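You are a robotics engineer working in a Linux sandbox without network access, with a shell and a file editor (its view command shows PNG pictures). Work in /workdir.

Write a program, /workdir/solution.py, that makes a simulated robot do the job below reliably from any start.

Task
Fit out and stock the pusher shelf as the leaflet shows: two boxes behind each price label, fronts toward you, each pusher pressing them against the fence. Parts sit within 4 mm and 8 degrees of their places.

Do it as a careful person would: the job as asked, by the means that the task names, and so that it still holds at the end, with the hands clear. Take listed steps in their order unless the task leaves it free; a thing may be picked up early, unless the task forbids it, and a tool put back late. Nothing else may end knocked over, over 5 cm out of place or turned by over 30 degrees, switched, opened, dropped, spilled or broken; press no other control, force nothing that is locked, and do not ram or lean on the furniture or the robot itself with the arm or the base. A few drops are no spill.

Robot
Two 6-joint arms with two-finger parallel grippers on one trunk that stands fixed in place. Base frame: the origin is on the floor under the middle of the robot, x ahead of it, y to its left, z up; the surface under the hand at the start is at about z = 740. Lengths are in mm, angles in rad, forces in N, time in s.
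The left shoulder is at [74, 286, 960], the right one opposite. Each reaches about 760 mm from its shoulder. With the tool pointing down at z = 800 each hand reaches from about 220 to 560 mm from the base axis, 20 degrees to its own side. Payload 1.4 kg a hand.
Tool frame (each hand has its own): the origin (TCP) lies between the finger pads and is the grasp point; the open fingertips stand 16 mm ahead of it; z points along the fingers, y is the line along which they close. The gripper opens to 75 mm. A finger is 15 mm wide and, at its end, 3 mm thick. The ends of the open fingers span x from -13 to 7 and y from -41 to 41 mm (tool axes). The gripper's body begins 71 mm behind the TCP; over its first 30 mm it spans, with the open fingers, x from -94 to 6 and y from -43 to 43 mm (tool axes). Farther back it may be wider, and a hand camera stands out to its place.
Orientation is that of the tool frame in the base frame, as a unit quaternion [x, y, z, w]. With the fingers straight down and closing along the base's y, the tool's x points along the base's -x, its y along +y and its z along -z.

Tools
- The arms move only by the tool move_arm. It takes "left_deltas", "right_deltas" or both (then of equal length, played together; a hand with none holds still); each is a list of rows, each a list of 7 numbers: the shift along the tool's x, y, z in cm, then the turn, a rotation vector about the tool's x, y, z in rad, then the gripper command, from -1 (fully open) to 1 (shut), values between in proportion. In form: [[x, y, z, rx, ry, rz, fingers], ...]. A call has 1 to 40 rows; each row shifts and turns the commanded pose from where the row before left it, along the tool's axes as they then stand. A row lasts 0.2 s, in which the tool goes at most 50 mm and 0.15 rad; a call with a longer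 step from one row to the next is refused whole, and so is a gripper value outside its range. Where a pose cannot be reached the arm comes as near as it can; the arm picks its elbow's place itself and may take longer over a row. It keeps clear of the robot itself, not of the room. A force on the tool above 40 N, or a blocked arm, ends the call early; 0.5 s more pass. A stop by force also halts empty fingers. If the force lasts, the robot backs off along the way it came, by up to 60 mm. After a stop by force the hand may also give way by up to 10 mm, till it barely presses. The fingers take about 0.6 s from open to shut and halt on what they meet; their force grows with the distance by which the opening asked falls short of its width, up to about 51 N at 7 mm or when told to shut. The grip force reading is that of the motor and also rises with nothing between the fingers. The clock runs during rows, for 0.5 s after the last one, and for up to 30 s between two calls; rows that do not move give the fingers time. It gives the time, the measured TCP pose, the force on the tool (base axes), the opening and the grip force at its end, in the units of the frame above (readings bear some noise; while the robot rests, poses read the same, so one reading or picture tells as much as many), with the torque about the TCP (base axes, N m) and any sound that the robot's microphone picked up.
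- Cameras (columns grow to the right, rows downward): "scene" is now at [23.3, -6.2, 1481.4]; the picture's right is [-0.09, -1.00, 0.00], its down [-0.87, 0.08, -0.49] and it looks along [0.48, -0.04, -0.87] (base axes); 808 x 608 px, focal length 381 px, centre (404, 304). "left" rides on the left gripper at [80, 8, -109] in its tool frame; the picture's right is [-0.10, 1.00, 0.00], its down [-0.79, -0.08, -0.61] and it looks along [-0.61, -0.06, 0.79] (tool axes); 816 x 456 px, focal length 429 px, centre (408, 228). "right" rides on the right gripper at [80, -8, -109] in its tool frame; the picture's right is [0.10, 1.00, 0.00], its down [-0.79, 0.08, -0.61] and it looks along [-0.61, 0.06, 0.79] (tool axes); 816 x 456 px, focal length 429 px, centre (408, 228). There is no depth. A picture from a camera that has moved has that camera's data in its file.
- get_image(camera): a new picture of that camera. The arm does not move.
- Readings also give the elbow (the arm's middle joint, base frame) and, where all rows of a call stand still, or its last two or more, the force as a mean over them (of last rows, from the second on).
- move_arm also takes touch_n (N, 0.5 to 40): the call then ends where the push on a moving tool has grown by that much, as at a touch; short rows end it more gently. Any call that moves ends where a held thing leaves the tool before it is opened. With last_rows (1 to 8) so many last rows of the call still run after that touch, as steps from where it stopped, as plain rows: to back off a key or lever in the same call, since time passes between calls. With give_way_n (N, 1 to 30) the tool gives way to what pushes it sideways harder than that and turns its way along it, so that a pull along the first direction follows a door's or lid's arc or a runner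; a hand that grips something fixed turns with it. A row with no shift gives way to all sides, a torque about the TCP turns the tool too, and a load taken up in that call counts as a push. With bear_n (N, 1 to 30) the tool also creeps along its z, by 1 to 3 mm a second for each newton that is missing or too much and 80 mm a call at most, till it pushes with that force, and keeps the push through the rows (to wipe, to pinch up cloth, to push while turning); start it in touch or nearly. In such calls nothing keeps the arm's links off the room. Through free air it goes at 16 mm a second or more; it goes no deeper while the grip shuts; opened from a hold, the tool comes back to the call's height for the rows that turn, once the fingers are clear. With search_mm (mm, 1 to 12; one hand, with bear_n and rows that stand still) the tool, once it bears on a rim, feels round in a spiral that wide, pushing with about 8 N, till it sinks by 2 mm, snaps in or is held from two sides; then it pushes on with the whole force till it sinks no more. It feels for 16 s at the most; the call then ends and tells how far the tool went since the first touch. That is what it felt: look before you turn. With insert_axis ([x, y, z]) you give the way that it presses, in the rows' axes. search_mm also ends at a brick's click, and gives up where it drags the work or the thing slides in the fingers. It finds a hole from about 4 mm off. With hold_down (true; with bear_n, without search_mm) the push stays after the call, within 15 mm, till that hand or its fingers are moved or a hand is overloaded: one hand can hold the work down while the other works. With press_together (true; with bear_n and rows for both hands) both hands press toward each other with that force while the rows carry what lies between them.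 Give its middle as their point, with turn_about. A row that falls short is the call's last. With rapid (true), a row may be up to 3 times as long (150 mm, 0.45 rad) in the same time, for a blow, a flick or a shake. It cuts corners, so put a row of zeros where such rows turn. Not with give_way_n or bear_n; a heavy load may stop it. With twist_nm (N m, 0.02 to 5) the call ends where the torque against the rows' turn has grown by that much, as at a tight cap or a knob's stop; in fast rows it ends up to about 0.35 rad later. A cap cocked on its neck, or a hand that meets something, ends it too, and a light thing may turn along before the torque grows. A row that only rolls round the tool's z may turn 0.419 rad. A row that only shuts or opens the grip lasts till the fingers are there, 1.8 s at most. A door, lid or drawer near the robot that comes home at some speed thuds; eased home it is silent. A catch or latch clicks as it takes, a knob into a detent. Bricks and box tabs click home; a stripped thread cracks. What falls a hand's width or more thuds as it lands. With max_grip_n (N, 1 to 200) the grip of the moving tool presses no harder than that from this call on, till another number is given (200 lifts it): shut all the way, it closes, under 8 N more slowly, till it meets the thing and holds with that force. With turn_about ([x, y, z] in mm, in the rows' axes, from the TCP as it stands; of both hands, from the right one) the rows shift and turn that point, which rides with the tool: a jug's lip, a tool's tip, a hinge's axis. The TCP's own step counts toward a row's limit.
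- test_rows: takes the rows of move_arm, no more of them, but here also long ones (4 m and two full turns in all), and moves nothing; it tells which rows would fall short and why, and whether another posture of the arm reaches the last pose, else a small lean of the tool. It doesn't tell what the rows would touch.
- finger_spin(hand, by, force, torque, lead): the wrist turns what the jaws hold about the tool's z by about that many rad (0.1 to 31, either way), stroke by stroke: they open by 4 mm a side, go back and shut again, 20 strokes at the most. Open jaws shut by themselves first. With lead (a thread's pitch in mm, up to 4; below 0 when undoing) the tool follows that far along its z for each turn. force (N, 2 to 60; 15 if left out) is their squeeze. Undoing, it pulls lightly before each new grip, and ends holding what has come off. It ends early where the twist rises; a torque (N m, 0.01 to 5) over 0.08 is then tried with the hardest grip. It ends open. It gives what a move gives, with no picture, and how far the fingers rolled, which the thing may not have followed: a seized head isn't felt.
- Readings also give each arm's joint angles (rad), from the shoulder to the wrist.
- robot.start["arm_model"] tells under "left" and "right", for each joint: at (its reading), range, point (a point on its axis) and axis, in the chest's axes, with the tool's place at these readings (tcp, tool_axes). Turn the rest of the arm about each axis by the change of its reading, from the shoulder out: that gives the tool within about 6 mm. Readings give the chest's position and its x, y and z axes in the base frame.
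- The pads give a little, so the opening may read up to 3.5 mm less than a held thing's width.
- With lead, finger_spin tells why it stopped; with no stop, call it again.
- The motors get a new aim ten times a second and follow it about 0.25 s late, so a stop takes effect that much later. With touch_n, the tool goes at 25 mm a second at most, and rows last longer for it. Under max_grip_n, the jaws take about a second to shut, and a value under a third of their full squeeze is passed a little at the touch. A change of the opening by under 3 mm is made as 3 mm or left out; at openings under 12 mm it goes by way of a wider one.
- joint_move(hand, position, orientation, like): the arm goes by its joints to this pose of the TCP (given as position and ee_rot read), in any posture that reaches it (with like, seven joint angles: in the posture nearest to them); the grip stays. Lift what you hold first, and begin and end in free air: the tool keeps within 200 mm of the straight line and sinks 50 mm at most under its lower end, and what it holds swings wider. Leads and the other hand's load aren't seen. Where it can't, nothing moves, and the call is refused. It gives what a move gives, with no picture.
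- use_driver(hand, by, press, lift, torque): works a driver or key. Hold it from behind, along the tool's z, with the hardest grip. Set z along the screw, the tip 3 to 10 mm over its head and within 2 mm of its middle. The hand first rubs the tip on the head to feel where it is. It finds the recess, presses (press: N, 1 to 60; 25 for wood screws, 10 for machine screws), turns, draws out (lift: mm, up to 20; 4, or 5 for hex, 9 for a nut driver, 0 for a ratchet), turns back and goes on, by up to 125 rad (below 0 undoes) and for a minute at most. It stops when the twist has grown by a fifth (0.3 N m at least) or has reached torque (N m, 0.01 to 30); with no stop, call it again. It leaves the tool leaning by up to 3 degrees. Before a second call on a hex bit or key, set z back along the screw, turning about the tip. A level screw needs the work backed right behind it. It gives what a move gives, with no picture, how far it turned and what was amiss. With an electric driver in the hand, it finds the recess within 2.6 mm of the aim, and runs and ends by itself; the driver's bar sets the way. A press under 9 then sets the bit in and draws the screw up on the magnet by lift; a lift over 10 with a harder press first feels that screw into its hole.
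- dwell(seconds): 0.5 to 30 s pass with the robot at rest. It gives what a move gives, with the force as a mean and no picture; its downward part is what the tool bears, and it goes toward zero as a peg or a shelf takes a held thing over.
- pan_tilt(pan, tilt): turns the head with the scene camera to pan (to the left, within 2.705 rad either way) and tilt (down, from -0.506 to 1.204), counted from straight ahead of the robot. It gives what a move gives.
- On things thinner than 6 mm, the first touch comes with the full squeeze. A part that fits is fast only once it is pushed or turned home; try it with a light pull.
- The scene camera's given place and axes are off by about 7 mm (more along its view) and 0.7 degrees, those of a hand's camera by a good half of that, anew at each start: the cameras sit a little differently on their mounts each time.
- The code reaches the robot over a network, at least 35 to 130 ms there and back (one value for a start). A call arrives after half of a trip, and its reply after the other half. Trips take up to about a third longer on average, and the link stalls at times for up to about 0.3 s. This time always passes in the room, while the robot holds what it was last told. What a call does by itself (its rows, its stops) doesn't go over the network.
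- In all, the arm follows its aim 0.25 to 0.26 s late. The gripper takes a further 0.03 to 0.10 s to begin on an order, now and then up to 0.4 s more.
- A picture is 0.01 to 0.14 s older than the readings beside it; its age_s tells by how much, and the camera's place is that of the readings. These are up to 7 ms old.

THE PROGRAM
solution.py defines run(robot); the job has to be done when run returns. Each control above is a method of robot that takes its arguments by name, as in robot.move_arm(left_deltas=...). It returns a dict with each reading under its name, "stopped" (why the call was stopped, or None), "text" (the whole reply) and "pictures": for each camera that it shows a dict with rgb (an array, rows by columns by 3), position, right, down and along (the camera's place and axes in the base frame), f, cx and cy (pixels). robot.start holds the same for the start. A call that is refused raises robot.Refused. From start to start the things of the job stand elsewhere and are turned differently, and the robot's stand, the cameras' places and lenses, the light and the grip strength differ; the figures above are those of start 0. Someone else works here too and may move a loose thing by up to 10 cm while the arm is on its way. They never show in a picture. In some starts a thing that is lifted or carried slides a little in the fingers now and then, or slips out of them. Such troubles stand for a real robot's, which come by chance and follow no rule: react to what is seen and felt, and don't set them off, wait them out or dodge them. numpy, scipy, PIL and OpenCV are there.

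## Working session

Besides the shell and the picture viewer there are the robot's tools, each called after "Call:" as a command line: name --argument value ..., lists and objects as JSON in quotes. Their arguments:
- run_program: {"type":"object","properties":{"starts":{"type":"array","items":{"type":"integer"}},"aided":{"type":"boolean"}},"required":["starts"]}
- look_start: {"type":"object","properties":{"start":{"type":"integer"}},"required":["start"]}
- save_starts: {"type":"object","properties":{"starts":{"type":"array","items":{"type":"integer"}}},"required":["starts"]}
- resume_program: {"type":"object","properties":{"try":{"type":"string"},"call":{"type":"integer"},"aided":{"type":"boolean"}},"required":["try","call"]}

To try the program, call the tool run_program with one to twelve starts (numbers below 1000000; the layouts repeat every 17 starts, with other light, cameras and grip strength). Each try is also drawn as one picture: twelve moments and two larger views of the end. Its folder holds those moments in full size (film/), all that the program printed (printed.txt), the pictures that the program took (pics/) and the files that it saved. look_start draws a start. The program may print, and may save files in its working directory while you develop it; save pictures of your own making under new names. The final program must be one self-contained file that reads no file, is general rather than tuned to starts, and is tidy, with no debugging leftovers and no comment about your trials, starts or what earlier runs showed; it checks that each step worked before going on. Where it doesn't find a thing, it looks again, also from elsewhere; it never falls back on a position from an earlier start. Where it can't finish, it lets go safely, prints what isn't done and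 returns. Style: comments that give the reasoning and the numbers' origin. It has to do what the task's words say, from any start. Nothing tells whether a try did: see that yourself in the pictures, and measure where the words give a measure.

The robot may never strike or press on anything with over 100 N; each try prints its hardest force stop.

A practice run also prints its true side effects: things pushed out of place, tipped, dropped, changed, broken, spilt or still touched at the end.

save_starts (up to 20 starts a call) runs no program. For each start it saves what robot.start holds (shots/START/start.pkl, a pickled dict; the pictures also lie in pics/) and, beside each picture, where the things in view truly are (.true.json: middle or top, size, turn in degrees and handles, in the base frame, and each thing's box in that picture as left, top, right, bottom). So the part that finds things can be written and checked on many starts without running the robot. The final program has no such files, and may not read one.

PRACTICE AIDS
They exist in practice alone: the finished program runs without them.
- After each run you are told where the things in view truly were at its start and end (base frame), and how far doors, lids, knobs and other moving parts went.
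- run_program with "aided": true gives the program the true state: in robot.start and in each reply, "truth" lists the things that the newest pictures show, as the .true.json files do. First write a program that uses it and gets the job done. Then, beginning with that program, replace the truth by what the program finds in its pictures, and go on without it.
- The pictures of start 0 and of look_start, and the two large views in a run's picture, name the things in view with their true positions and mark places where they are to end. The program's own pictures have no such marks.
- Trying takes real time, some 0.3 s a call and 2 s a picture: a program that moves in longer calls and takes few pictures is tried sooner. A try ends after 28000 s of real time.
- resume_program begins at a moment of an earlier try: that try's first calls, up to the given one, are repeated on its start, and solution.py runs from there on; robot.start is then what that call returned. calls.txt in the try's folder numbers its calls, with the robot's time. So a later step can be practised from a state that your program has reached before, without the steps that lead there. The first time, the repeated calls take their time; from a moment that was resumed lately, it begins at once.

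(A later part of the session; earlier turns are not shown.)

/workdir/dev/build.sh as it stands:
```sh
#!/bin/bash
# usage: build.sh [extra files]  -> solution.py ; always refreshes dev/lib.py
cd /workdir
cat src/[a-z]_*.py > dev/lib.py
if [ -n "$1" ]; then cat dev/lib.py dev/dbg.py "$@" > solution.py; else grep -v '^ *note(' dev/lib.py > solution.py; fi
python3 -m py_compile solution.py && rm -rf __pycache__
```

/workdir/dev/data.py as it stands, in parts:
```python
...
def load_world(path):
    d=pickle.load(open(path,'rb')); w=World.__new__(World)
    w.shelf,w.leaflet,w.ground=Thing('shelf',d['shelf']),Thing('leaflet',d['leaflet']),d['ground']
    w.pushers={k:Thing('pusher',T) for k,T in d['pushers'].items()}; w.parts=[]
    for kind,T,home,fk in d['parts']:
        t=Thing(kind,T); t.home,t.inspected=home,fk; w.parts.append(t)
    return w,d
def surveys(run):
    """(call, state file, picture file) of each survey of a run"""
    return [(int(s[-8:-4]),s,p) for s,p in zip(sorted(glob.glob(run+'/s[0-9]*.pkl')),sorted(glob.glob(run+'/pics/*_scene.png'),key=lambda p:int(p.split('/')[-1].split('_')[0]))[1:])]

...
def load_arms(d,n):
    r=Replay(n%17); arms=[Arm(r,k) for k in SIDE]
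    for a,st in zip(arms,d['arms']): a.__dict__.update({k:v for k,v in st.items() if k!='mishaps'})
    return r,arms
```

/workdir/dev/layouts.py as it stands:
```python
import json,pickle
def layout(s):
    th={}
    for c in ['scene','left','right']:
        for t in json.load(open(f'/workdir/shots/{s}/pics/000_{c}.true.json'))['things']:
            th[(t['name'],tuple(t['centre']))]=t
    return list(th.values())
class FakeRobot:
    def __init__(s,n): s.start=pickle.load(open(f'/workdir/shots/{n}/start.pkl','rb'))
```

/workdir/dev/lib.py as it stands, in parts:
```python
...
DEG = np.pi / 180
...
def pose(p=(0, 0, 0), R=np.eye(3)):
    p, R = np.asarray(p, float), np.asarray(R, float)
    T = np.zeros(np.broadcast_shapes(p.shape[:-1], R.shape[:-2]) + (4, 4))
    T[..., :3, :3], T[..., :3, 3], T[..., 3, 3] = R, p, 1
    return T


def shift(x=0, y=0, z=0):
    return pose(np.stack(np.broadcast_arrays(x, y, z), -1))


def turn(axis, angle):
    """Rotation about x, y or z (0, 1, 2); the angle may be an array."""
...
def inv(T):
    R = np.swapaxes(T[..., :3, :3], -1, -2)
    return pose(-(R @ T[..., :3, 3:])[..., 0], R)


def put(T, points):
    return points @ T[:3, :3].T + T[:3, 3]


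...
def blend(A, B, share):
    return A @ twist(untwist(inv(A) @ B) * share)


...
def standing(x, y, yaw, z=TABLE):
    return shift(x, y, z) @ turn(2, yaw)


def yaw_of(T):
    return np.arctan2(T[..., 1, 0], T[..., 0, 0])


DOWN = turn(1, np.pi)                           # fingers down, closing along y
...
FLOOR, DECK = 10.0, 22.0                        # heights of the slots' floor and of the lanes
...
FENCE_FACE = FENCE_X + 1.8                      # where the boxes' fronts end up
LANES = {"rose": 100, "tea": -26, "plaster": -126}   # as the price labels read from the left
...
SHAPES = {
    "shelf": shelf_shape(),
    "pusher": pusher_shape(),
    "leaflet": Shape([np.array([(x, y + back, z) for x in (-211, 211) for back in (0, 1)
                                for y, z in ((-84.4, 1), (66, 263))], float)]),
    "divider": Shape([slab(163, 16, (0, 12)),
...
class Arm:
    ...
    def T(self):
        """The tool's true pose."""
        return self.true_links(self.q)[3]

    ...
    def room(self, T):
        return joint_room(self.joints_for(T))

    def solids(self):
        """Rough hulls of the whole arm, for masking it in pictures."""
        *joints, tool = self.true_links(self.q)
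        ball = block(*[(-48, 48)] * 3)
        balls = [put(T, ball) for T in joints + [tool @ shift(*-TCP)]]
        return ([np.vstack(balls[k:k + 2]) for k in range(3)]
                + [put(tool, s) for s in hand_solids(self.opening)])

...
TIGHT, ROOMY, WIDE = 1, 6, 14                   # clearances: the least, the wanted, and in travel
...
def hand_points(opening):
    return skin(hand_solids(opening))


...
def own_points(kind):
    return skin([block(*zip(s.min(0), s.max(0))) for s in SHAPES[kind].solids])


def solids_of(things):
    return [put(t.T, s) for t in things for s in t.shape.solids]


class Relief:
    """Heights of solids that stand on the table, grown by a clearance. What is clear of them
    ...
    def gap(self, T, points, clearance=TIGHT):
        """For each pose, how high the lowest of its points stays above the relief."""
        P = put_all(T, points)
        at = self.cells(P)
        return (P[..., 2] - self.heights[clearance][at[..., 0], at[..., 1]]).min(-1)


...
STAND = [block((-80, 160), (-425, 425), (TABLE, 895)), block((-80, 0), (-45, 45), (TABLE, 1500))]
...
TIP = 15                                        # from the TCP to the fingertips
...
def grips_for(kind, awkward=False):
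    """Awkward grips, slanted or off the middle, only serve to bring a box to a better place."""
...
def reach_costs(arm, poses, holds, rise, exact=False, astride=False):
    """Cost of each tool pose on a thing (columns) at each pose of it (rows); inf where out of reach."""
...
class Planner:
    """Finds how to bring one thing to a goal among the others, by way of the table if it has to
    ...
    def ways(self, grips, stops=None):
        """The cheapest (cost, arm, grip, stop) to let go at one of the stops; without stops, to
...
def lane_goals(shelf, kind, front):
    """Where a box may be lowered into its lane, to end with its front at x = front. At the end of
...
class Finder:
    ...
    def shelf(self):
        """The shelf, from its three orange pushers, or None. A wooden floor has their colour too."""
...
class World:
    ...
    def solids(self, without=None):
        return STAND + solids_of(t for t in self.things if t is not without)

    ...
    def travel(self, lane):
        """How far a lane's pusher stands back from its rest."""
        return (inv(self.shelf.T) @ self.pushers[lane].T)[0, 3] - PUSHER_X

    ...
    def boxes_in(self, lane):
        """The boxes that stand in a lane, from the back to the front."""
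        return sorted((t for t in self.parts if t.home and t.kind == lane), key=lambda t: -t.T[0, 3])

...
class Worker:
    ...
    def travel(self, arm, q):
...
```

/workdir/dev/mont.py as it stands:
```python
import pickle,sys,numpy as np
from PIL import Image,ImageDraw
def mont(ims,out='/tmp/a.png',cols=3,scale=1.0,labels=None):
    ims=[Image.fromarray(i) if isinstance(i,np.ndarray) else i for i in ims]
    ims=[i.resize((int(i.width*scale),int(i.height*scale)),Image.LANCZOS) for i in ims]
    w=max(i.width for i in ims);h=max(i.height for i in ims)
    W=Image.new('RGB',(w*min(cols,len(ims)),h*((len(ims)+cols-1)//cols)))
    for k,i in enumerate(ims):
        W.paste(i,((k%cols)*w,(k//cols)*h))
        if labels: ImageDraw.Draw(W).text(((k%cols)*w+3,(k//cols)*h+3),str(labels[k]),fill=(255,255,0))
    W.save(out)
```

```bash
cd /workdir && grep -E "STEP|leg|placed|STEP" runs/042_start126/log.txt | grep -v -E "TILTED|OFF" | cut -c1-200 | sed -n '14,45p'; echo; grep -E "STEP|leg|placed" runs/042_start129/log.txt | grep -v -E "TILTED|OFF" | cut -c1-200 | sed -n '14,50p'; cat dev/plansim.py
```

```text
[332 540] leg right strip [337.4 -34.7 740.    0.    0.   87. ] [  0.   0.  30. 180.   0. 180.] 0 relay [ 412.2 -213.2  740.     0.     0.   112.5]
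[360 586] STEP price strip
[360 586] leg right strip [ 411.2 -211.9  740.    -0.    -0.   113.2] [-15.   0.  30. 180.  10.  -0.] 0 goal [466.4  -9.3 750.   -0.   -0.  -90.3]
[401 656] STEP lock the rose pusher
[418 684] STEP lock the tea pusher
[437 716] STEP lock the plaster pusher
[452 743] STEP front tea box
[452 743] leg left tea [448.3 277.6 740.    0.    0.  -80.4] [  0.   0.  66. 180.  30. 180.] 0 goal [519.6 -35.6 763.5   4.   -0.  -90.3]
[479 783] STEP front tea box
[479 783] leg left tea [445.6 272.8 740.    0.    0.  -77.7] [  0.   0.  66. 180.  20. 180.] 0 goal [530.5 -35.7 766.4  12.   -0.  -90.3]
[519 833] placed [ 1.27 19.53 -0.56  0.03  0.07 -0.56]
[522 839] STEP front plaster box
[522 839] leg left plaster [403.  414.2 740.    0.    0.  -90.1] [  0.   0.  74. 180.   0.  -0.] 0 relay [ 368.2   26.8  740.     0.     0.  -135. ]
[567 901] STEP front plaster box
[567 901] leg right plaster [ 371.    26.   740.    -0.     0.  -134.9] [  0.   0.  74. 180.  10.  -0.] 0 goal [ 512.4 -135.6  762.    -0.    -0.   -90.3]
[620 975] placed [ 0.63 -0.32  0.44 -0.08 -0.14  0.17]
[624 982] STEP front rose box
[624 982] leg left rose [361.9 268.5 740.    0.   -0.  -77. ] [  0.   0.  66. 180.  10. 180.] 0 goal [514.7  90.4 762.   -0.   -0.  -90.3]
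[666 1033] placed [ 0.11  0.16 -0.22 -0.51  0.02  0.37]
[669 1039] STEP back tea box
[670 1039] STEP back tea box
[671 1039] STEP back tea box
[672 1039] STEP back tea box
[673 1039] STEP back tea box
[674 1039] STEP back plaster box
[674 1039] leg left plaster [584.  420.8 740.    0.    0.  -95.7] [  0.   0.  74. 180. -10. 180.] 0 relay [368.2  26.8 740.    0.    0.  -45. ]
[706 1097] STEP back plaster box
[706 1097] leg right plaster [366.8  26.9 740.    0.   -0.  -45.2] [  0.   0.  74. 180. -10. 180.] 0 goal [ 576.5 -135.9  763.4    4.    -0.   -90.3]
[754 1164] placed [-2.25 -0.57 -0.6   0.17  0.18  0.13]
[757 1169] STEP back rose box
[757 1169] leg left rose [539.2 287.1 740.    0.    0.  -84.4] [  0.   0.  66. 180. -20.  -0.] 0 goal [586.8  90.  763.5   4.   -0.  -90.3]
[800 1220] placed [ 3.18  1.35 -0.53 -0.06  0.05  0.3 ]

[367 558] STEP lock the tea pusher
[384 584] STEP lock the plaster pusher
[398 607] STEP front tea box
[398 607] leg left tea [477.8 184.6 740.    0.   -0.  -95. ] [  0.   0.  66. 180.   0. 180.] 0 relay [367.7   2.4 740.    0.    0.  -90. ]
[430 651] STEP front tea box
[430 651] leg right tea [370.    0.8 740.    0.    0.  -90. ] [  0.   0.  66. 180.  10.  -0.] 0 goal [ 521.4 -124.3  762.     0.     0.   -90. ]
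[476 704] placed [-1.13  1.48 -0.25  0.54 -0.03 -0.1 ]
[479 710] STEP front plaster box
[479 710] leg left plaster [477.3 354.9 740.   -0.   -0.  168.6] [  0.   0.  74. 180.  10.  -0.] 0 relay [389.7   2.4 740.    0.    0.  135. ]
[513 755] STEP front plaster box
[513 755] leg right plaster [391.1   4.1 740.    0.   -0.  134.9] [  0.   0.  74. 180.   0.  -0.] 0 goal [ 520.3 -224.3  762.     0.     0.   -90. ]
[554 808] placed [ 1.4  -0.32 -0.35 -0.15  0.11 -0.4 ]
[557 814] STEP front rose box
[557 814] leg left rose [ 386.4  151.2  740.     0.     0.  -106.1] [  0.   0.  66. 180.  30. 180.] 0 goal [527.1   1.7 763.5   4.    0.  -90. ]
[602 865] placed [ 0.93  3.73  0.05 -1.19 -0.03 -0.75]
[605 871] STEP back tea box
[605 871] leg left tea [659.3 234.9 740.   -0.   -0.   93.9] [  0.   0.  77. 180.  10.  -0.] 20 relay [367.7 -37.6 740.    0.    0.   90. ]
[640 917] STEP back tea box
[640 917] leg right tea [368.1 -39.7 740.   -0.   -0.   89.3] [  0.   0.  66. 180.   0. 180.] 0 goal [ 594.9 -124.3  764.9    8.     0.   -90. ]
[681 974] placed [ 1.88 15.29 -0.37 -0.22  0.08 -0.36]
[684 979] STEP back plaster box
[684 979] leg left plaster [570.9 343.  740.    0.    0.  -98.2] [  0.   0.  74. 180.   0. 180.] 0 relay [389.7  42.4 740.    0.    0.  -45. ]
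[715 1021] STEP back plaster box
[715 1021] leg right plaster [391.2  42.9 740.    0.    0.  -44.9] [  0.   0.  74. 180.   0. 180.] 0 goal [ 584.7 -224.3  763.4    4.     0.   -90. ]
[755 1068] placed [-0.87  1.66 -0.35 -0.43  0.18 -0.23]
[758 1073] STEP back rose box
[758 1073] leg left rose [560.2 198.5 740.    0.    0.  -79.5] [  0.   0.  66. 180.  50. 180.] 0 goal [618.    1.7 766.4  12.    0.  -90. ]
[798 1124] placed [ 2.81 32.73 -0.82  0.29  0.42  0.06]
[801 1131] STEP release the rose pusher
[802 1131] STEP release the rose pusher
[803 1131] STEP release the rose pusher
[804 1131] STEP release the rose pusher
[805 1131] STEP release the rose pusher
[806 1131] STEP release the tea pusher
[826 1170] STEP release the plaster pusher
[844 1196] STEP release the rose pusher
[845 1196] STEP release the rose pusher
"""Planner-level run of the whole job on the true layouts; optional random displacement seed."""
exec(open('/workdir/dev/data.py').read())
import time
def desc(g): return f"s{g.T[0,3]:.0f}t{g.tilt}{'W' if g.width==66 else ''}{f'sl{g.slant}' if g.slant else ''}"
STAT=[]
def sim(n,seed):
    rng=np.random.default_rng(seed*100+n)
    shelf,ps,parts=truth_world(n); F=standing(*rng.uniform(-6,6,2),rng.uniform(-1,1)*DEG,0) if seed else pose()
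    w=World.__new__(World); w.shelf,w.pushers,w.parts=shelf,dict(zip(LANES,ps)),parts; w.leaflet=true_leaflet(layout(n),shelf)
    for t in w.things: t.T=F@t.T
    w.ground=put(shelf.T,shelf.shape.corners)[:,:2]
    for t in parts: w.note_ground(t)
    job=Job(FakeRobot(n)); job.world=w; out=[]; t0=time.time()
    for a in job.arms: a.q=PARK
    def goto(arm,T,what):
        q=T if len(T)==6 else arm.joints_for(T)
        way=route(arm,q,job.outline(arm),Relief(w.solids(without=arm.held)),w.ground)
        if not way: out.append('NOROUTE-'+what)
        elif arm.held:
            T=inv(shelf.T)@arm.true_links(np.vstack(way))[3]@arm.grip; e=T[:,0,3].min()+205; tl=np.degrees(np.arccos(T[:,2,2].min().clip(-1,1))); h=T[:,2,3].max()
            STAT.append((e,tl,h))
            if e<20 or tl>16 or h>170: out.append(f'<{arm.held.kind[:2]} edge{e:.0f} tilt{tl:.0f} h{h:.0f}>')
        arm.q=q
    def carry(kind,goals,home):
        planner,arm,grip,stop=job.plan([t for t in w.parts if t.kind==kind and not t.home],goals); t=planner.thing
        arm.opening=planner.opening(arm,grip)[0]
        if kind in LANES or stop not in goals: out.append(kind[:2]+arm.name[0].upper()+desc(grip)+(f'c{stop.costs[arm.name]:.1f}' if stop.costs[arm.name]>1.5 else '')+('' if stop in goals else '>'))
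        for rise in(2*RISE,RISE):
            above,lean=hover(arm,t.T@grip.take,rise,True)
            if np.isfinite(lean): goto(arm,above,'take')
        arm.held,arm.grip,arm.opening=t,inv(grip.T),grip.width
        goto(arm,hover(arm,shift(stop.beyond)@stop.T@grip.T,stop.rise)[0],'bring')
        arm.held,arm.opening=None,grip.release; t.T=stop.T
        if stop in goals:
            t.home=home
            if kind in LANES:
                T=stop.end if arm.room(shift(z=10)@stop.end@grip.T)>0.05 else stop.T
                m=put(T,t.shape.low*[0,1,0])+(t.shape.high[1]+rng.uniform(0,3))*shelf.T[:3,0]; t.T=standing(*m[:2],yaw_of(T),TABLE+DECK)
        arm.q=arm.joints_for(hover(arm,stop.T@grip.T,RISE)[0]); goto(arm,PARK,'park')
    def shove(lane,d,over):
        p=w.pushers[lane]; fixed=Relief(STAND+solids_of(t for t in w.things if t is not p and t not in w.boxes_in(lane)))
        plan=Planner(job.arms,p,w.solids(without=p),w.ground).shove(d,over,fixed); check(plan,'pusher')
        arm,a,b=plan; arm.opening=0; goto(arm,hover(arm,a,35)[0],'shove')
        if d<0: out.append(f"[{(inv(shelf.T)@w.boxes_in(lane)[0].T)[0,3]:.0f} {np.degrees(np.arcsin(a[0,2])):.0f}]")
        p.T=w.pusher_at(lane,PUSHER_LOCK if d>0 else stocked_travel(lane)); w.close_up(lane); goto(arm,PARK,'park')
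    job.carry,job.shove,job.release=carry,shove,lambda lane:shove(lane,-26,-20)
    for k in range(40):
        steps=(job.stages_left() or [{}])[0]
        if not steps: break
        try:
            for name,step in steps.items():
                try: step(); break
                except Trouble:
                    out.append('SKIP')
                    if 'box' not in name or 'rose' in name: raise
        except Trouble as e: out.append(f'FAIL {name}: {e}'); pickle.dump(dict(shelf=shelf.T,leaflet=w.leaflet.T,ground=w.ground,pushers={k:p.T for k,p in w.pushers.items()},parts=[(t.kind,t.T,t.home,True) for t in w.parts]),open(f'/tmp/fail{n}.pkl','wb')); break
    print(n,SH[n],k,round(time.time()-t0),*out,np.mean(STAT,0).round(),flush=True)
for n in map(int,sys.argv[2:]): sim(n,int(sys.argv[1]))
```

```bash
cd /workdir && cat > dev/gives.py <<'EOF'
"""gives.py run call lane : the cheapest ways to take and to give"""
exec(open('/workdir/dev/data.py').read())
def desc(g): return f"s{g.T[0,3]:.0f}t{g.tilt}{'W' if g.width==66 else ''}{f'sl{g.slant}' if g.slant else ''}y{yaw_of(g.T)/DEG:.0f}"
run,call,lane=sys.argv[1],int(sys.argv[2]),sys.argv[3]
s=[p for c,p,_ in surveys('runs/'+run) if c<=call][-1]; print(s)
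w,d=load_world(s); r,arms=load_arms(d,int(run.split('start')[1]))
backs=[put(inv(w.shelf.T)@t.T,t.shape.corners)[:,0].max() for t in w.boxes_in(lane)]
front=max(backs,default=FENCE_FACE-11)+14
print('front',front,'shelf',w.shelf.T[:3,3])
goals=lane_goals(w.shelf,lane,front)
for t in w.parts:
    if t.kind==lane and not t.home:
        p=Planner(arms,t,w.solids(without=t),w.ground); print(t.T[:3,3])
        G=grips_for(lane)
        print(' takes',[(round(c,1),a.name[0],desc(g)) for c,a,g,_ in p.ways(G)[:8]])
        print(' awkward',[(round(c,1),a.name[0],desc(g)) for c,a,g,_ in p.ways(grips_for(lane,True))[:5]])
        for c,a,g,st in p.ways(G,goals)[:14]:
            L=inv(w.shelf.T)@st.T
            print('  give',round(c,1),a.name,desc(g),'back',(put(L,t.shape.low*[0,1,0])[0]-front).round(1),'lean',np.degrees(np.arccos(L[2,2].clip(-1,1))).round(),'end room',a.room(shift(z=10)@st.end@g.T).round(2), 'room',a.room(st.T@g.T).round(2))
EOF
export OMP_NUM_THREADS=1; dev/build.sh dev/log.py; python3 dev/gives.py 042_start129 758 rose; python3 dev/gives.py 042_start126 479 tea;  python3 dev/gives.py 042_start126 670 tea
```

```text
runs/042_start129/s0758.pkl
front 48.59882222608651 shelf [514.77 -98.26 740.  ]
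[560.18 198.54 740.  ]
 takes [(np.float64(0.6), 'l', 's0t10y180'), (np.float64(0.8), 'l', 's0t20y180'), (np.float64(0.8), 'l', 's0t-10y-0'), (np.float64(0.8), 'l', 's0t0y-0'), (np.float64(1.0), 'l', 's0t-20y-0'), (np.float64(1.2), 'l', 's0t-25y-0'), (np.float64(1.2), 'l', 's0t30y180'), (np.float64(1.4), 'l', 's0t10y-0')]
 awkward [(np.float64(0.6), 'l', 's0t10y180'), (np.float64(0.8), 'l', 's0t20y180'), (np.float64(0.8), 'l', 's0t-10y-0'), (np.float64(0.8), 'l', 's0t0y-0'), (np.float64(1.0), 'l', 's0t-20y-0')]
  give 18.8 left s0t50y180 back 34.0 lean 12.0 end room -0.26 room 0.32
  give 21.1 left s0t-25y-0 back 38.2 lean 15.0 end room -0.39 room 0.12
  give 21.3 left s0t-30y-0 back 38.2 lean 15.0 end room -0.32 room 0.13
runs/042_start126/s0475.pkl
front -14.399999999999999 shelf [507.51  -9.52 740.  ]
[711.78 302.26 740.  ]
 takes []
 awkward [(np.float64(6.9), 'l', 's0t-25sl20y180'), (np.float64(7.1), 'l', 's0t-30sl20y180'), (np.float64(7.2), 'l', 's0t-20sl20y180'), (np.float64(7.6), 'l', 's0t40sl-20y-0'), (np.float64(7.9), 'l', 's0t30sl-25y-0')]
  give 1.3 right s0t30y-0 back 0.0 lean 0.0 end room 0.52 room 0.54
  give 1.8 right s0t20y-0 back 5.7 lean 4.0 end room 0.27 room 0.47
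  give 2.0 right s0t40y-0 back 0.0 lean 0.0 end room 0.7 room 0.72
  give 2.1 left s0t40y180 back 0.0 lean 0.0 end room 0.51 room 0.53
  give 2.4 left s0t30y180 back 5.7 lean 4.0 end room 0.21 room 0.42
  give 3.0 left s0t50y180 back 0.0 lean 0.0 end room 0.72 room 0.73
  give 3.2 right s0t10y-0 back 11.4 lean 8.0 end room -0.3 room 0.36
  give 4.3 right s0t-30y180 back 9.0 lean 0.0 end room 0.05 room 0.06
  give 5.0 right s0t50y-0 back 0.0 lean 0.0 end room 0.76 room 0.76
  give 5.7 left s0t20y180 back 17.0 lean 12.0 end room -0.36 room 0.44
  give 20.2 right s0t-25y180 back 38.2 lean 15.0 end room 0.05 room 0.06
[446.3  273.18 740.  ]
 takes [(np.float64(0.2), 'l', 's0t0y180'), (np.float64(0.3), 'l', 's0t10y180'), (np.float64(0.3), 'l', 's0t-10y180'), (np.float64(0.4), 'l', 's0t0y-0'), (np.float64(0.5), 'l', 's0t-10y-0'), (np.float64(0.7), 'l', 's0t10y-0'), (np.float64(0.7), 'l', 's0t20y180'), (np.float64(0.7), 'l', 's0t-20y180')]
 awkward [(np.float64(0.2), 'l', 's0t0y180'), (np.float64(0.3), 'l', 's0t10y180'), (np.float64(0.3), 'l', 's0t-10y180'), (np.float64(0.4), 'l', 's0t0y-0'), (np.float64(0.5), 'l', 's0t-10y-0')]
  give 1.3 right s0t30y-0 back 0.0 lean 0.0 end room 0.52 room 0.54
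  give 1.8 right s0t20y-0 back 5.7 lean 4.0 end room 0.27 room 0.47
  give 2.0 right s0t40y-0 back 0.0 lean 0.0 end room 0.7 room 0.72
  give 2.1 left s0t40y180 back 0.0 lean 0.0 end room 0.51 room 0.53
  give 2.4 left s0t30y180 back 5.7 lean 4.0 end room 0.21 room 0.42
  give 3.0 left s0t50y180 back 0.0 lean 0.0 end room 0.72 room 0.73
  give 3.2 right s0t10y-0 back 11.4 lean 8.0 end room -0.3 room 0.36
  give 4.3 right s0t-30y180 back 9.0 lean 0.0 end room 0.05 room 0.06
  give 5.0 right s0t50y-0 back 0.0 lean 0.0 end room 0.76 room 0.76
  give 5.7 left s0t20y180 back 17.0 lean 12.0 end room -0.36 room 0.44
  give 20.2 right s0t-25y180 back 38.2 lean 15.0 end room 0.05 room 0.06
runs/042_start126/s0670.pkl
front 62.27466506231234 shelf [507.51  -9.52 740.  ]
[711.91 302.32 740.  ]
 takes []
 awkward [(np.float64(6.8), 'l', 's0t-20sl20y180'), (np.float64(6.9), 'l', 's0t-25sl20y180'), (np.float64(7.1), 'l', 's0t-30sl20y180'), (np.float64(7.5), 'l', 's0t40sl-20y-0'), (np.float64(7.8), 'l', 's0t30sl-25y-0')]
```

```bash
cd /workdir && cat > dev/gives2.py <<'EOF'
"""gives2.py run call lane : what limits each goal"""
exec(open('/workdir/dev/data.py').read())
def desc(g): return f"s{g.T[0,3]:.0f}t{g.tilt}y{yaw_of(g.T)/DEG:.0f}"
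run,call,lane=sys.argv[1],int(sys.argv[2]),sys.argv[3]
s=[p for c,p,_ in surveys('runs/'+run) if c<=call][-1]; print(s)
w,d=load_world(s); r,arms=load_arms(d,int(run.split('start')[1]))
backs=[put(inv(w.shelf.T)@t.T,t.shape.corners)[:,0].max() for t in w.boxes_in(lane)]
front=max(backs,default=FENCE_FACE-11)+14
t=[t for t in w.parts if t.kind==lane and not t.home][0]
p=Planner(arms,t,w.solids(without=t),w.ground)
half,height=SHAPES[lane].high[1:]
def at(back,lean): return w.shelf.T@shift(front+back,LANES[lane],DECK)@turn(1,-lean*DEG)@standing(half,0,-np.pi/2,0)
for a in arms:
  for g in grips_for(lane):
    if g.T[0,3] or g.width==66: continue
    out=[]
    for lean in (0,4,8,12,15,18):
        best=None
        for back in np.arange(-10,45,2.):
            T=at(back,lean)@g.T
            if p.others.gap(T,hand_points(round(g.release)))>=2 and p.others.gap(at(back,lean)@shift(z=3),own_points(lane))>-1: best=back;break
        if best is None: out.append(f'{lean}: -');continue
        lo,hi=a.room(shift(z=10)@T),a.room(shift(z=64)@T)
        out.append(f'{lean}: b{best:.0f} {lo:.2f}/{hi:.2f}' if lo>0.03 else f'{lean}: b{best:.0f} x')
    if any('/' in o for o in out): print(a.name[0],desc(g),*out,sep=' | ')
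EOF
export OMP_NUM_THREADS=1; python3 dev/gives2.py 042_start129 758 rose;  python3 dev/gives2.py 042_start126 670 tea;  python3 dev/gives2.py 042_start126 479 tea
```

```text
runs/042_start129/s0758.pkl
l | s0t30y180 | 0: b2 x | 4: b8 x | 8: b14 x | 12: b22 x | 15: b30 0.05/-0.33 | 18: b34 0.25/-0.03
l | s0t40y180 | 0: b4 x | 4: b10 x | 8: b16 x | 12: b24 0.22/-0.10 | 15: b32 0.32/0.11 | 18: -
l | s0t50y180 | 0: b8 x | 4: b12 0.04/-0.31 | 8: b20 0.24/0.00 | 12: b30 0.35/0.19 | 15: - | 18: -
l | s0t-30y-0 | 0: b12 x | 4: b18 x | 8: b24 x | 12: b32 0.12/0.01 | 15: - | 18: -
l | s0t-25y-0 | 0: b10 x | 4: b16 x | 8: b24 x | 12: b30 0.11/-0.17 | 15: - | 18: -
l | s0t-20y-0 | 0: b8 x | 4: b14 x | 8: b22 x | 12: b28 0.08/-0.30 | 15: - | 18: -
l | s0t-10y-0 | 0: b4 x | 4: b10 x | 8: b16 x | 12: b24 x | 15: b30 0.03/-0.33 | 18: -
r | s0t-20y180 | 0: b6 x | 4: b16 x | 8: b22 x | 12: b28 0.09/-0.17 | 15: - | 18: -
r | s0t-10y180 | 0: b2 x | 4: b8 x | 8: b14 x | 12: b22 x | 15: b28 0.06/-0.28 | 18: b34 0.06/0.06
r | s0t30y-0 | 0: b2 x | 4: b8 x | 8: b14 x | 12: b22 x | 15: b28 0.18/-0.28 | 18: b34 0.31/0.08
runs/042_start126/s0670.pkl
runs/042_start126/s0475.pkl
l | s0t10y180 | 0: b0 x | 4: b2 x | 8: b4 x | 12: b6 0.16/-0.30 | 15: b8 0.33/0.07 | 18: b10 0.46/0.27
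l | s0t20y180 | 0: b0 x | 4: b2 0.03/-0.35 | 8: b4 0.32/0.04 | 12: b6 0.51/0.32 | 15: b8 0.62/0.46 | 18: b10 0.72/0.58
l | s0t30y180 | 0: b0 0.21/-0.26 | 4: b2 0.43/0.22 | 8: b4 0.59/0.43 | 12: b6 0.73/0.59 | 15: b8 0.82/0.70 | 18: b10 0.90/0.79
l | s0t40y180 | 0: b0 0.51/0.34 | 4: b2 0.66/0.52 | 8: b4 0.79/0.66 | 12: b6 0.90/0.79 | 15: b8 0.98/0.87 | 18: b10 1.05/0.95
l | s0t50y180 | 0: b0 0.72/0.61 | 4: b2 0.80/0.73 | 8: b4 0.83/0.83 | 12: b6 0.87/0.87 | 15: b8 0.89/0.89 | 18: b10 0.92/0.92
r | s0t-30y180 | 0: b0 0.05/0.06 | 4: b2 0.05/0.05 | 8: b4 0.05/0.05 | 12: b6 0.05/0.05 | 15: b8 0.05/0.05 | 18: b10 0.05/0.05
r | s0t-25y180 | 0: b0 0.05/0.05 | 4: b2 0.04/0.04 | 8: b4 0.04/0.04 | 12: b6 0.04/0.04 | 15: b8 0.04/0.04 | 18: b10 0.04/0.04
r | s0t-20y180 | 0: b0 0.04/0.04 | 4: b2 x | 8: b4 x | 12: b6 x | 15: b8 x | 18: b10 x
r | s0t-10y-0 | 0: b0 x | 4: b2 x | 8: b4 x | 12: b6 x | 15: b8 x | 18: b10 0.20/-0.24
r | s0t0y-0 | 0: b0 x | 4: b2 x | 8: b4 x | 12: b6 0.29/-0.00 | 15: b8 0.43/0.23 | 18: b10 0.55/0.38
r | s0t10y-0 | 0: b0 x | 4: b2 0.17/-0.30 | 8: b4 0.40/0.17 | 12: b6 0.57/0.40 | 15: b8 0.68/0.53 | 18: b10 0.78/0.64
r | s0t20y-0 | 0: b0 0.27/-0.09 | 4: b2 0.47/0.27 | 8: b4 0.64/0.47 | 12: b6 0.78/0.63 | 15: b8 0.87/0.73 | 18: b10 0.95/0.83
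r | s0t30y-0 | 0: b0 0.52/0.34 | 4: b2 0.68/0.52 | 8: b4 0.81/0.68 | 12: b6 0.93/0.81 | 15: b8 1.01/0.90 | 18: b10 1.08/0.98
r | s0t40y-0 | 0: b0 0.70/0.57 | 4: b2 0.83/0.71 | 8: b4 0.95/0.84 | 12: b6 1.02/0.95 | 15: b8 1.05/1.03 | 18: b10 1.07/1.06
r | s0t50y-0 | 0: b0 0.76/0.75 | 4: b2 0.79/0.79 | 8: b4 0.81/0.81 | 12: b6 0.84/0.84 | 15: b8 0.87/0.87 | 18: b10 0.89/0.89
```

```bash
cd /workdir && cat src/a_geometry.py | sed -n 60,154p
```

```text
    return points @ np.swapaxes(poses[..., :3, :3], -1, -2) + poses[..., None, :3, 3]


def in_parts(function, poses):
    """A function's values for many poses, worked out a few hundred at a time to save memory."""
    return np.concatenate([function(part) for part in np.array_split(poses, len(poses) // 500 + 1)])


def twist(v):
    return pose(v[:3], Rotation.from_rotvec(v[3:]).as_matrix())


def untwist(T):
    return np.r_[T[:3, 3], Rotation.from_matrix(T[:3, :3]).as_rotvec()]


def blend(A, B, share):
    return A @ twist(untwist(inv(A) @ B) * share)


def spread(mm, degrees):
    """Covariance of a twist from its standard deviations."""
    return np.diag(np.r_[np.broadcast_to(mm, 3), np.broadcast_to(degrees, 3) * DEG] ** 2)


def standing(x, y, yaw, z=TABLE):
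    return shift(x, y, z) @ turn(2, yaw)


def yaw_of(T):
    return np.arctan2(T[..., 1, 0], T[..., 0, 0])


DOWN = turn(1, np.pi)                           # fingers down, closing along y


# ------------------------------------------------------------------ arm kinematics
# Link lengths and ranges are those of robot.start["arm_model"], without its locked third joint.

Q_LOW = np.array([-2.58, -1.535, 0.24, -1.535, 0.035, -2.059])   # the elbow is straight at 0.24
Q_HIGH = np.array([3.01, 2.059, 3.054, 1.535, 3.106, 2.059])
UPPER_ARM, FOREARM, ELBOW_BEND = 264.0, np.hypot(245, 60), np.arctan2(60, 245)
WRIST_DROP = 74.0
TCP = np.array([44.0, 0, 166.3])                # from the wrist's last two axes, in tool axes


def links(side, q):
    """Poses of shoulder, elbow, wrist and tool for the joint angles q."""
    q = np.moveaxis(np.asarray(q, float), -1, 0)
    shoulder = shift(60, 300 * side, 960) @ turn(2, -side * q[0]) @ shift(x=20) @ turn(1, q[1])
    elbow = shoulder @ shift(z=UPPER_ARM) @ turn(1, q[2] - np.pi / 2)
    wrist = elbow @ shift(245, 0, 60) @ turn(1, q[3] - np.pi / 2)
    tool = (wrist @ shift(z=-WRIST_DROP) @ turn(0, side * (q[4] - np.pi / 2))
            @ turn(2, side * q[5]) @ DOWN @ shift(*TCP))
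    return shoulder, elbow, wrist, tool


def solve_joints(side, T):
    """Joint angles for tool poses, elbow up. Out of reach the elbow falls below its range."""
    w = (T @ np.r_[-TCP, 1])[..., :3] - [60, 300 * side, 960]
    swing = np.arctan2(w[..., 1], w[..., 0])
    M = turn(2, -swing) @ T @ DOWN
    pitch = np.arctan2(M[..., 0, 2], M[..., 2, 2])
    r = np.hypot(w[..., 0], w[..., 1]) - 20 + WRIST_DROP * np.sin(pitch)
    z = w[..., 2] + WRIST_DROP * np.cos(pitch)
    d = np.hypot(r, z)
    inner = np.clip((UPPER_ARM ** 2 + FOREARM ** 2 - d * d) / (2 * UPPER_ARM * FOREARM), -1, 1)
    bend = np.pi - np.arccos(inner)
    lift = np.arctan2(r, z) - np.arctan2(FOREARM * np.sin(bend), UPPER_ARM + FOREARM * np.cos(bend))
    elbow = bend + ELBOW_BEND - np.maximum(d - UPPER_ARM - FOREARM, 0) / 100
    return np.stack([-side * swing, lift, elbow, pitch + np.pi - lift - elbow,
                     np.pi / 2 - side * np.arcsin(np.clip(M[..., 1, 2], -1, 1)),
                     side * np.arctan2(M[..., 1, 0], M[..., 1, 1])], -1)


def joint_room(q):
    """Angle left to the nearest joint limit. A nearly straight elbow steers badly."""
    room = np.minimum(q - Q_LOW, Q_HIGH - q)
    return np.minimum(room.min(-1), room[..., 2] - 0.25)


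def gravity_torques(side, q, load):
    """Torques (N m) on the joints from estimated link masses and the load (kg) in the fingers."""
    shoulder, elbow, wrist, tool = links(side, q)
    s, e, w, t = (T[..., :3, 3] for T in (shoulder, elbow, wrist, tool))
    hand = (tool @ [-40, 0, -110, 1])[..., :3]
    masses = [(1.2, (s + e) / 2), (1.0, (e + w) / 2), (0.4, w), (0.9, hand), (load, t)]
    pivot = (wrist @ [0, 0, -WRIST_DROP, 1])[..., :3]
    joints = [(s, shoulder[..., :3, 1]), (e, shoulder[..., :3, 1]), (w, shoulder[..., :3, 1]),
              (pivot, side * wrist[..., :3, 0])]
    torques = np.zeros(np.shape(q))
    for k, (point, axis) in enumerate(joints):
        lever = sum(m * (c - point) for m, c in masses[min(k, 3):])
        torques[..., k + 1] = 9.81e-3 * (lever[..., 0] * axis[..., 1] - lever[..., 1] * axis[..., 0])
    return torques
```

```bash
cd /workdir && cat > dev/shove2.py <<'EOF'
exec(open('/workdir/dev/data.py').read())
run,call,lane=sys.argv[1],int(sys.argv[2]),sys.argv[3]
s=[p for c,p,_ in surveys('runs/'+run) if c<=call][-1]; print(s)
w,d=load_world(s); r,arms=load_arms(d,int(run.split('start')[1]))
p=w.pushers[lane]; print('travel',w.travel(lane),[(inv(w.shelf.T)@t.T)[:3,3].round(1) for t in w.boxes_in(lane)])
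fixed=Relief(STAND+solids_of(t for t in w.things if t is not p and t not in w.boxes_in(lane)))
self=Planner(arms,p,w.solids(without=p),w.ground)
distance,overrun=-26,-20
lean, aside, roll = np.mgrid[0:51:7, -60:61:15, -105:106:35].reshape(3, -1) * DEG
T = self.thing.T @ shift(z=74) @ turn(1, -lean) @ turn(0, aside) @ turn(2, roll) @ DOWN @ shift(z=-TIP)
points, backs, sign = hand_points(0), np.arange(6, 44, 2), np.sign(distance)
clear = np.array([self.itself.gap(shift(-sign * b) @ T, points, ROOMY) > 0 for b in backs])
back = backs[clear.argmax(0)]
starts = shift(-sign * back) @ T
ends = shift(distance + sign * ROOMY) @ starts
costs = np.where(clear.any(0), back / 4 + 2 * (lean ** 2 + aside ** 2), np.inf)
for arm in arms:
    reach = costs + np.maximum(*(reach_costs(arm, poses, [pose()], 35)[:, 0] for poses in (starts, shift(overrun) @ ends)))
    print(arm.name,np.isfinite(reach).sum())
    for k in np.argsort(reach)[:min(np.isfinite(reach).sum(), 40)]:
        way = np.array([blend(starts[k], ends[k], share) for share in np.linspace(0, 1, 12)])
        print(round(reach[k],1),(np.array([lean[k],aside[k],roll[k]])/DEG).round(),back[k],'room',arm.room(starts[k]).round(2),'start',self.others.gap(way[0], points).round(1),'fixed',fixed.gap(way, points).min().round(1))
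EOF
export OMP_NUM_THREADS=1; python3 dev/shove2.py 042_start129 801 rose
```

```text
runs/042_start129/s0801.pkl
travel 134.4999999999998 [array([102. ,  97.2,  20.9]), array([11.7, 98.3, 21.7])]
left 24
10.2 [  28.  -45. -105.] 32 room 0.3 start -7.4 fixed 26.9
10.5 [  21.  -60. -105.] 28 room 0.14 start -9.3 fixed 10.3
11.1 [  28.  -60. -105.] 32 room 0.37 start -13.4 fixed 7.1
11.4 [ 35. -60. -70.] 32 room 0.3 start -17.9 fixed 14.8
11.8 [  35.  -30. -105.] 40 room 0.31 start -2.5 fixed 33.4
12.0 [ 42. -60. -35.] 32 room 0.2 start -13.7 fixed 10.4
12.0 [ 49. -60. -35.] 32 room 0.42 start -18.1 fixed 8.3
12.1 [ 42. -60. -70.] 34 room 0.48 start -21.1 fixed 9.8
12.6 [ 42. -45.  70.] 38 room 0.18 start -14.9 fixed -1.1
12.7 [ 49. -45.  35.] 38 room 0.29 start -35.0 fixed 2.3
12.7 [ 35. -30.  70.] 36 room 0.1 start -3.4 fixed 13.0
12.8 [ 49. -15.   0.] 42 room 0.22 start -43.8 fixed 8.7
12.8 [  35.  -45. -105.] 42 room 0.45 start -6.3 fixed 20.6
12.9 [ 35. -45. -70.] 40 room 0.17 start -5.8 fixed 35.4
12.9 [ 49. -60. -70.] 36 room 0.6 start -26.0 fixed 4.6
12.9 [ 49. -30.   0.] 42 room 0.36 start -46.0 fixed -22.7
13.1 [ 49. -45.  70.] 40 room 0.35 start -20.0 fixed -1.3
13.2 [ 42. -45. -70.] 42 room 0.44 start -11.5 fixed 25.9
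13.4 [ 42. -30.   0.] 36 room 0.08 start -28.1 fixed -5.4
13.5 [ 42. -45.   0.] 34 room 0.09 start -2.3 fixed -2.3
13.7 [ 49. -45.   0.] 42 room 0.28 start -20.0 fixed -20.0
14.8 [ 42. -30.  35.] 42 room 0.08 start -9.8 fixed 30.9
15.1 [ 49. -60.   0.] 36 room 0.06 start -5.4 fixed 0.4
15.2 [ 42. -30. -35.] 42 room 0.07 start -2.1 fixed 46.6
right 31
10.1 [ 21.  60. 105.] 28 room 0.25 start -11.2 fixed -40.8
10.1 [ 28.  45. 105.] 32 room 0.37 start -6.6 fixed -9.5
10.6 [28. 60. 70.] 28 room 0.16 start -66.6 fixed -78.9
11.0 [ 28.  60. 105.] 32 room 0.43 start -15.0 fixed -31.5
11.0 [ 35.  30. -70.] 36 room 0.2 start -2.8 fixed -12.9
11.2 [ 28.  30. 105.] 32 room 0.12 start -0.8 fixed 16.4
11.3 [35. 60. 70.] 32 room 0.37 start -73.7 fixed -83.6
11.4 [42. 30.  0.] 36 room 0.18 start -38.0 fixed -38.1
11.6 [42. 45.  0.] 34 room 0.2 start -45.5 fixed -55.0
11.7 [ 35.  30. 105.] 40 room 0.37 start -2.4 fixed 14.7
11.8 [42. 60. 35.] 32 room 0.29 start -88.1 fixed -90.1
12.0 [49. 60. 35.] 32 room 0.48 start -94.6 fixed -95.2
12.3 [ 42.  45. -35.] 36 room 0.15 start -16.4 fixed -20.8
12.5 [ 49.  60. -35.] 30 room 0.12 start -45.7 fixed -45.7
12.6 [42. 60. 70.] 36 room 0.51 start -60.9 fixed -87.4
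12.6 [35. 45. 70.] 40 room 0.26 start -41.8 fixed -52.3
12.6 [ 49.  45. -35.] 38 room 0.37 start -34.7 fixed -26.7
12.6 [49. 15.  0.] 42 room 0.29 start -43.6 fixed 8.7
12.8 [ 35.  45. 105.] 42 room 0.5 start -5.9 fixed -12.4
12.9 [49. 30.  0.] 42 room 0.41 start -52.5 fixed -54.8
12.9 [ 42.  45. -70.] 40 room 0.25 start -19.3 fixed -30.6
12.9 [ 42.  30. -35.] 42 room 0.19 start -9.7 fixed -5.8
12.9 [ 49.  60. -70.] 32 room 0.12 start -36.5 fixed -47.7
13.0 [42. 30. 35.] 42 room 0.17 start -38.4 fixed -41.0
13.1 [ 35.  15. -70.] 38 room 0.08 start -1.3 fixed 6.6
13.1 [42. 45. 70.] 42 room 0.49 start -43.2 fixed -59.0
13.5 [49. 60.  0.] 36 room 0.19 start -87.3 fixed -87.3
13.6 [ 49.  45. -70.] 42 room 0.4 start -25.8 fixed -34.2
13.6 [49. 45.  0.] 42 room 0.36 start -59.3 fixed -69.8
14.3 [ 42.  15. -35.] 42 room 0.09 start -8.9 fixed 18.0
14.4 [49. 60. 70.] 42 room 0.59 start -46.9 fixed -80.5
```

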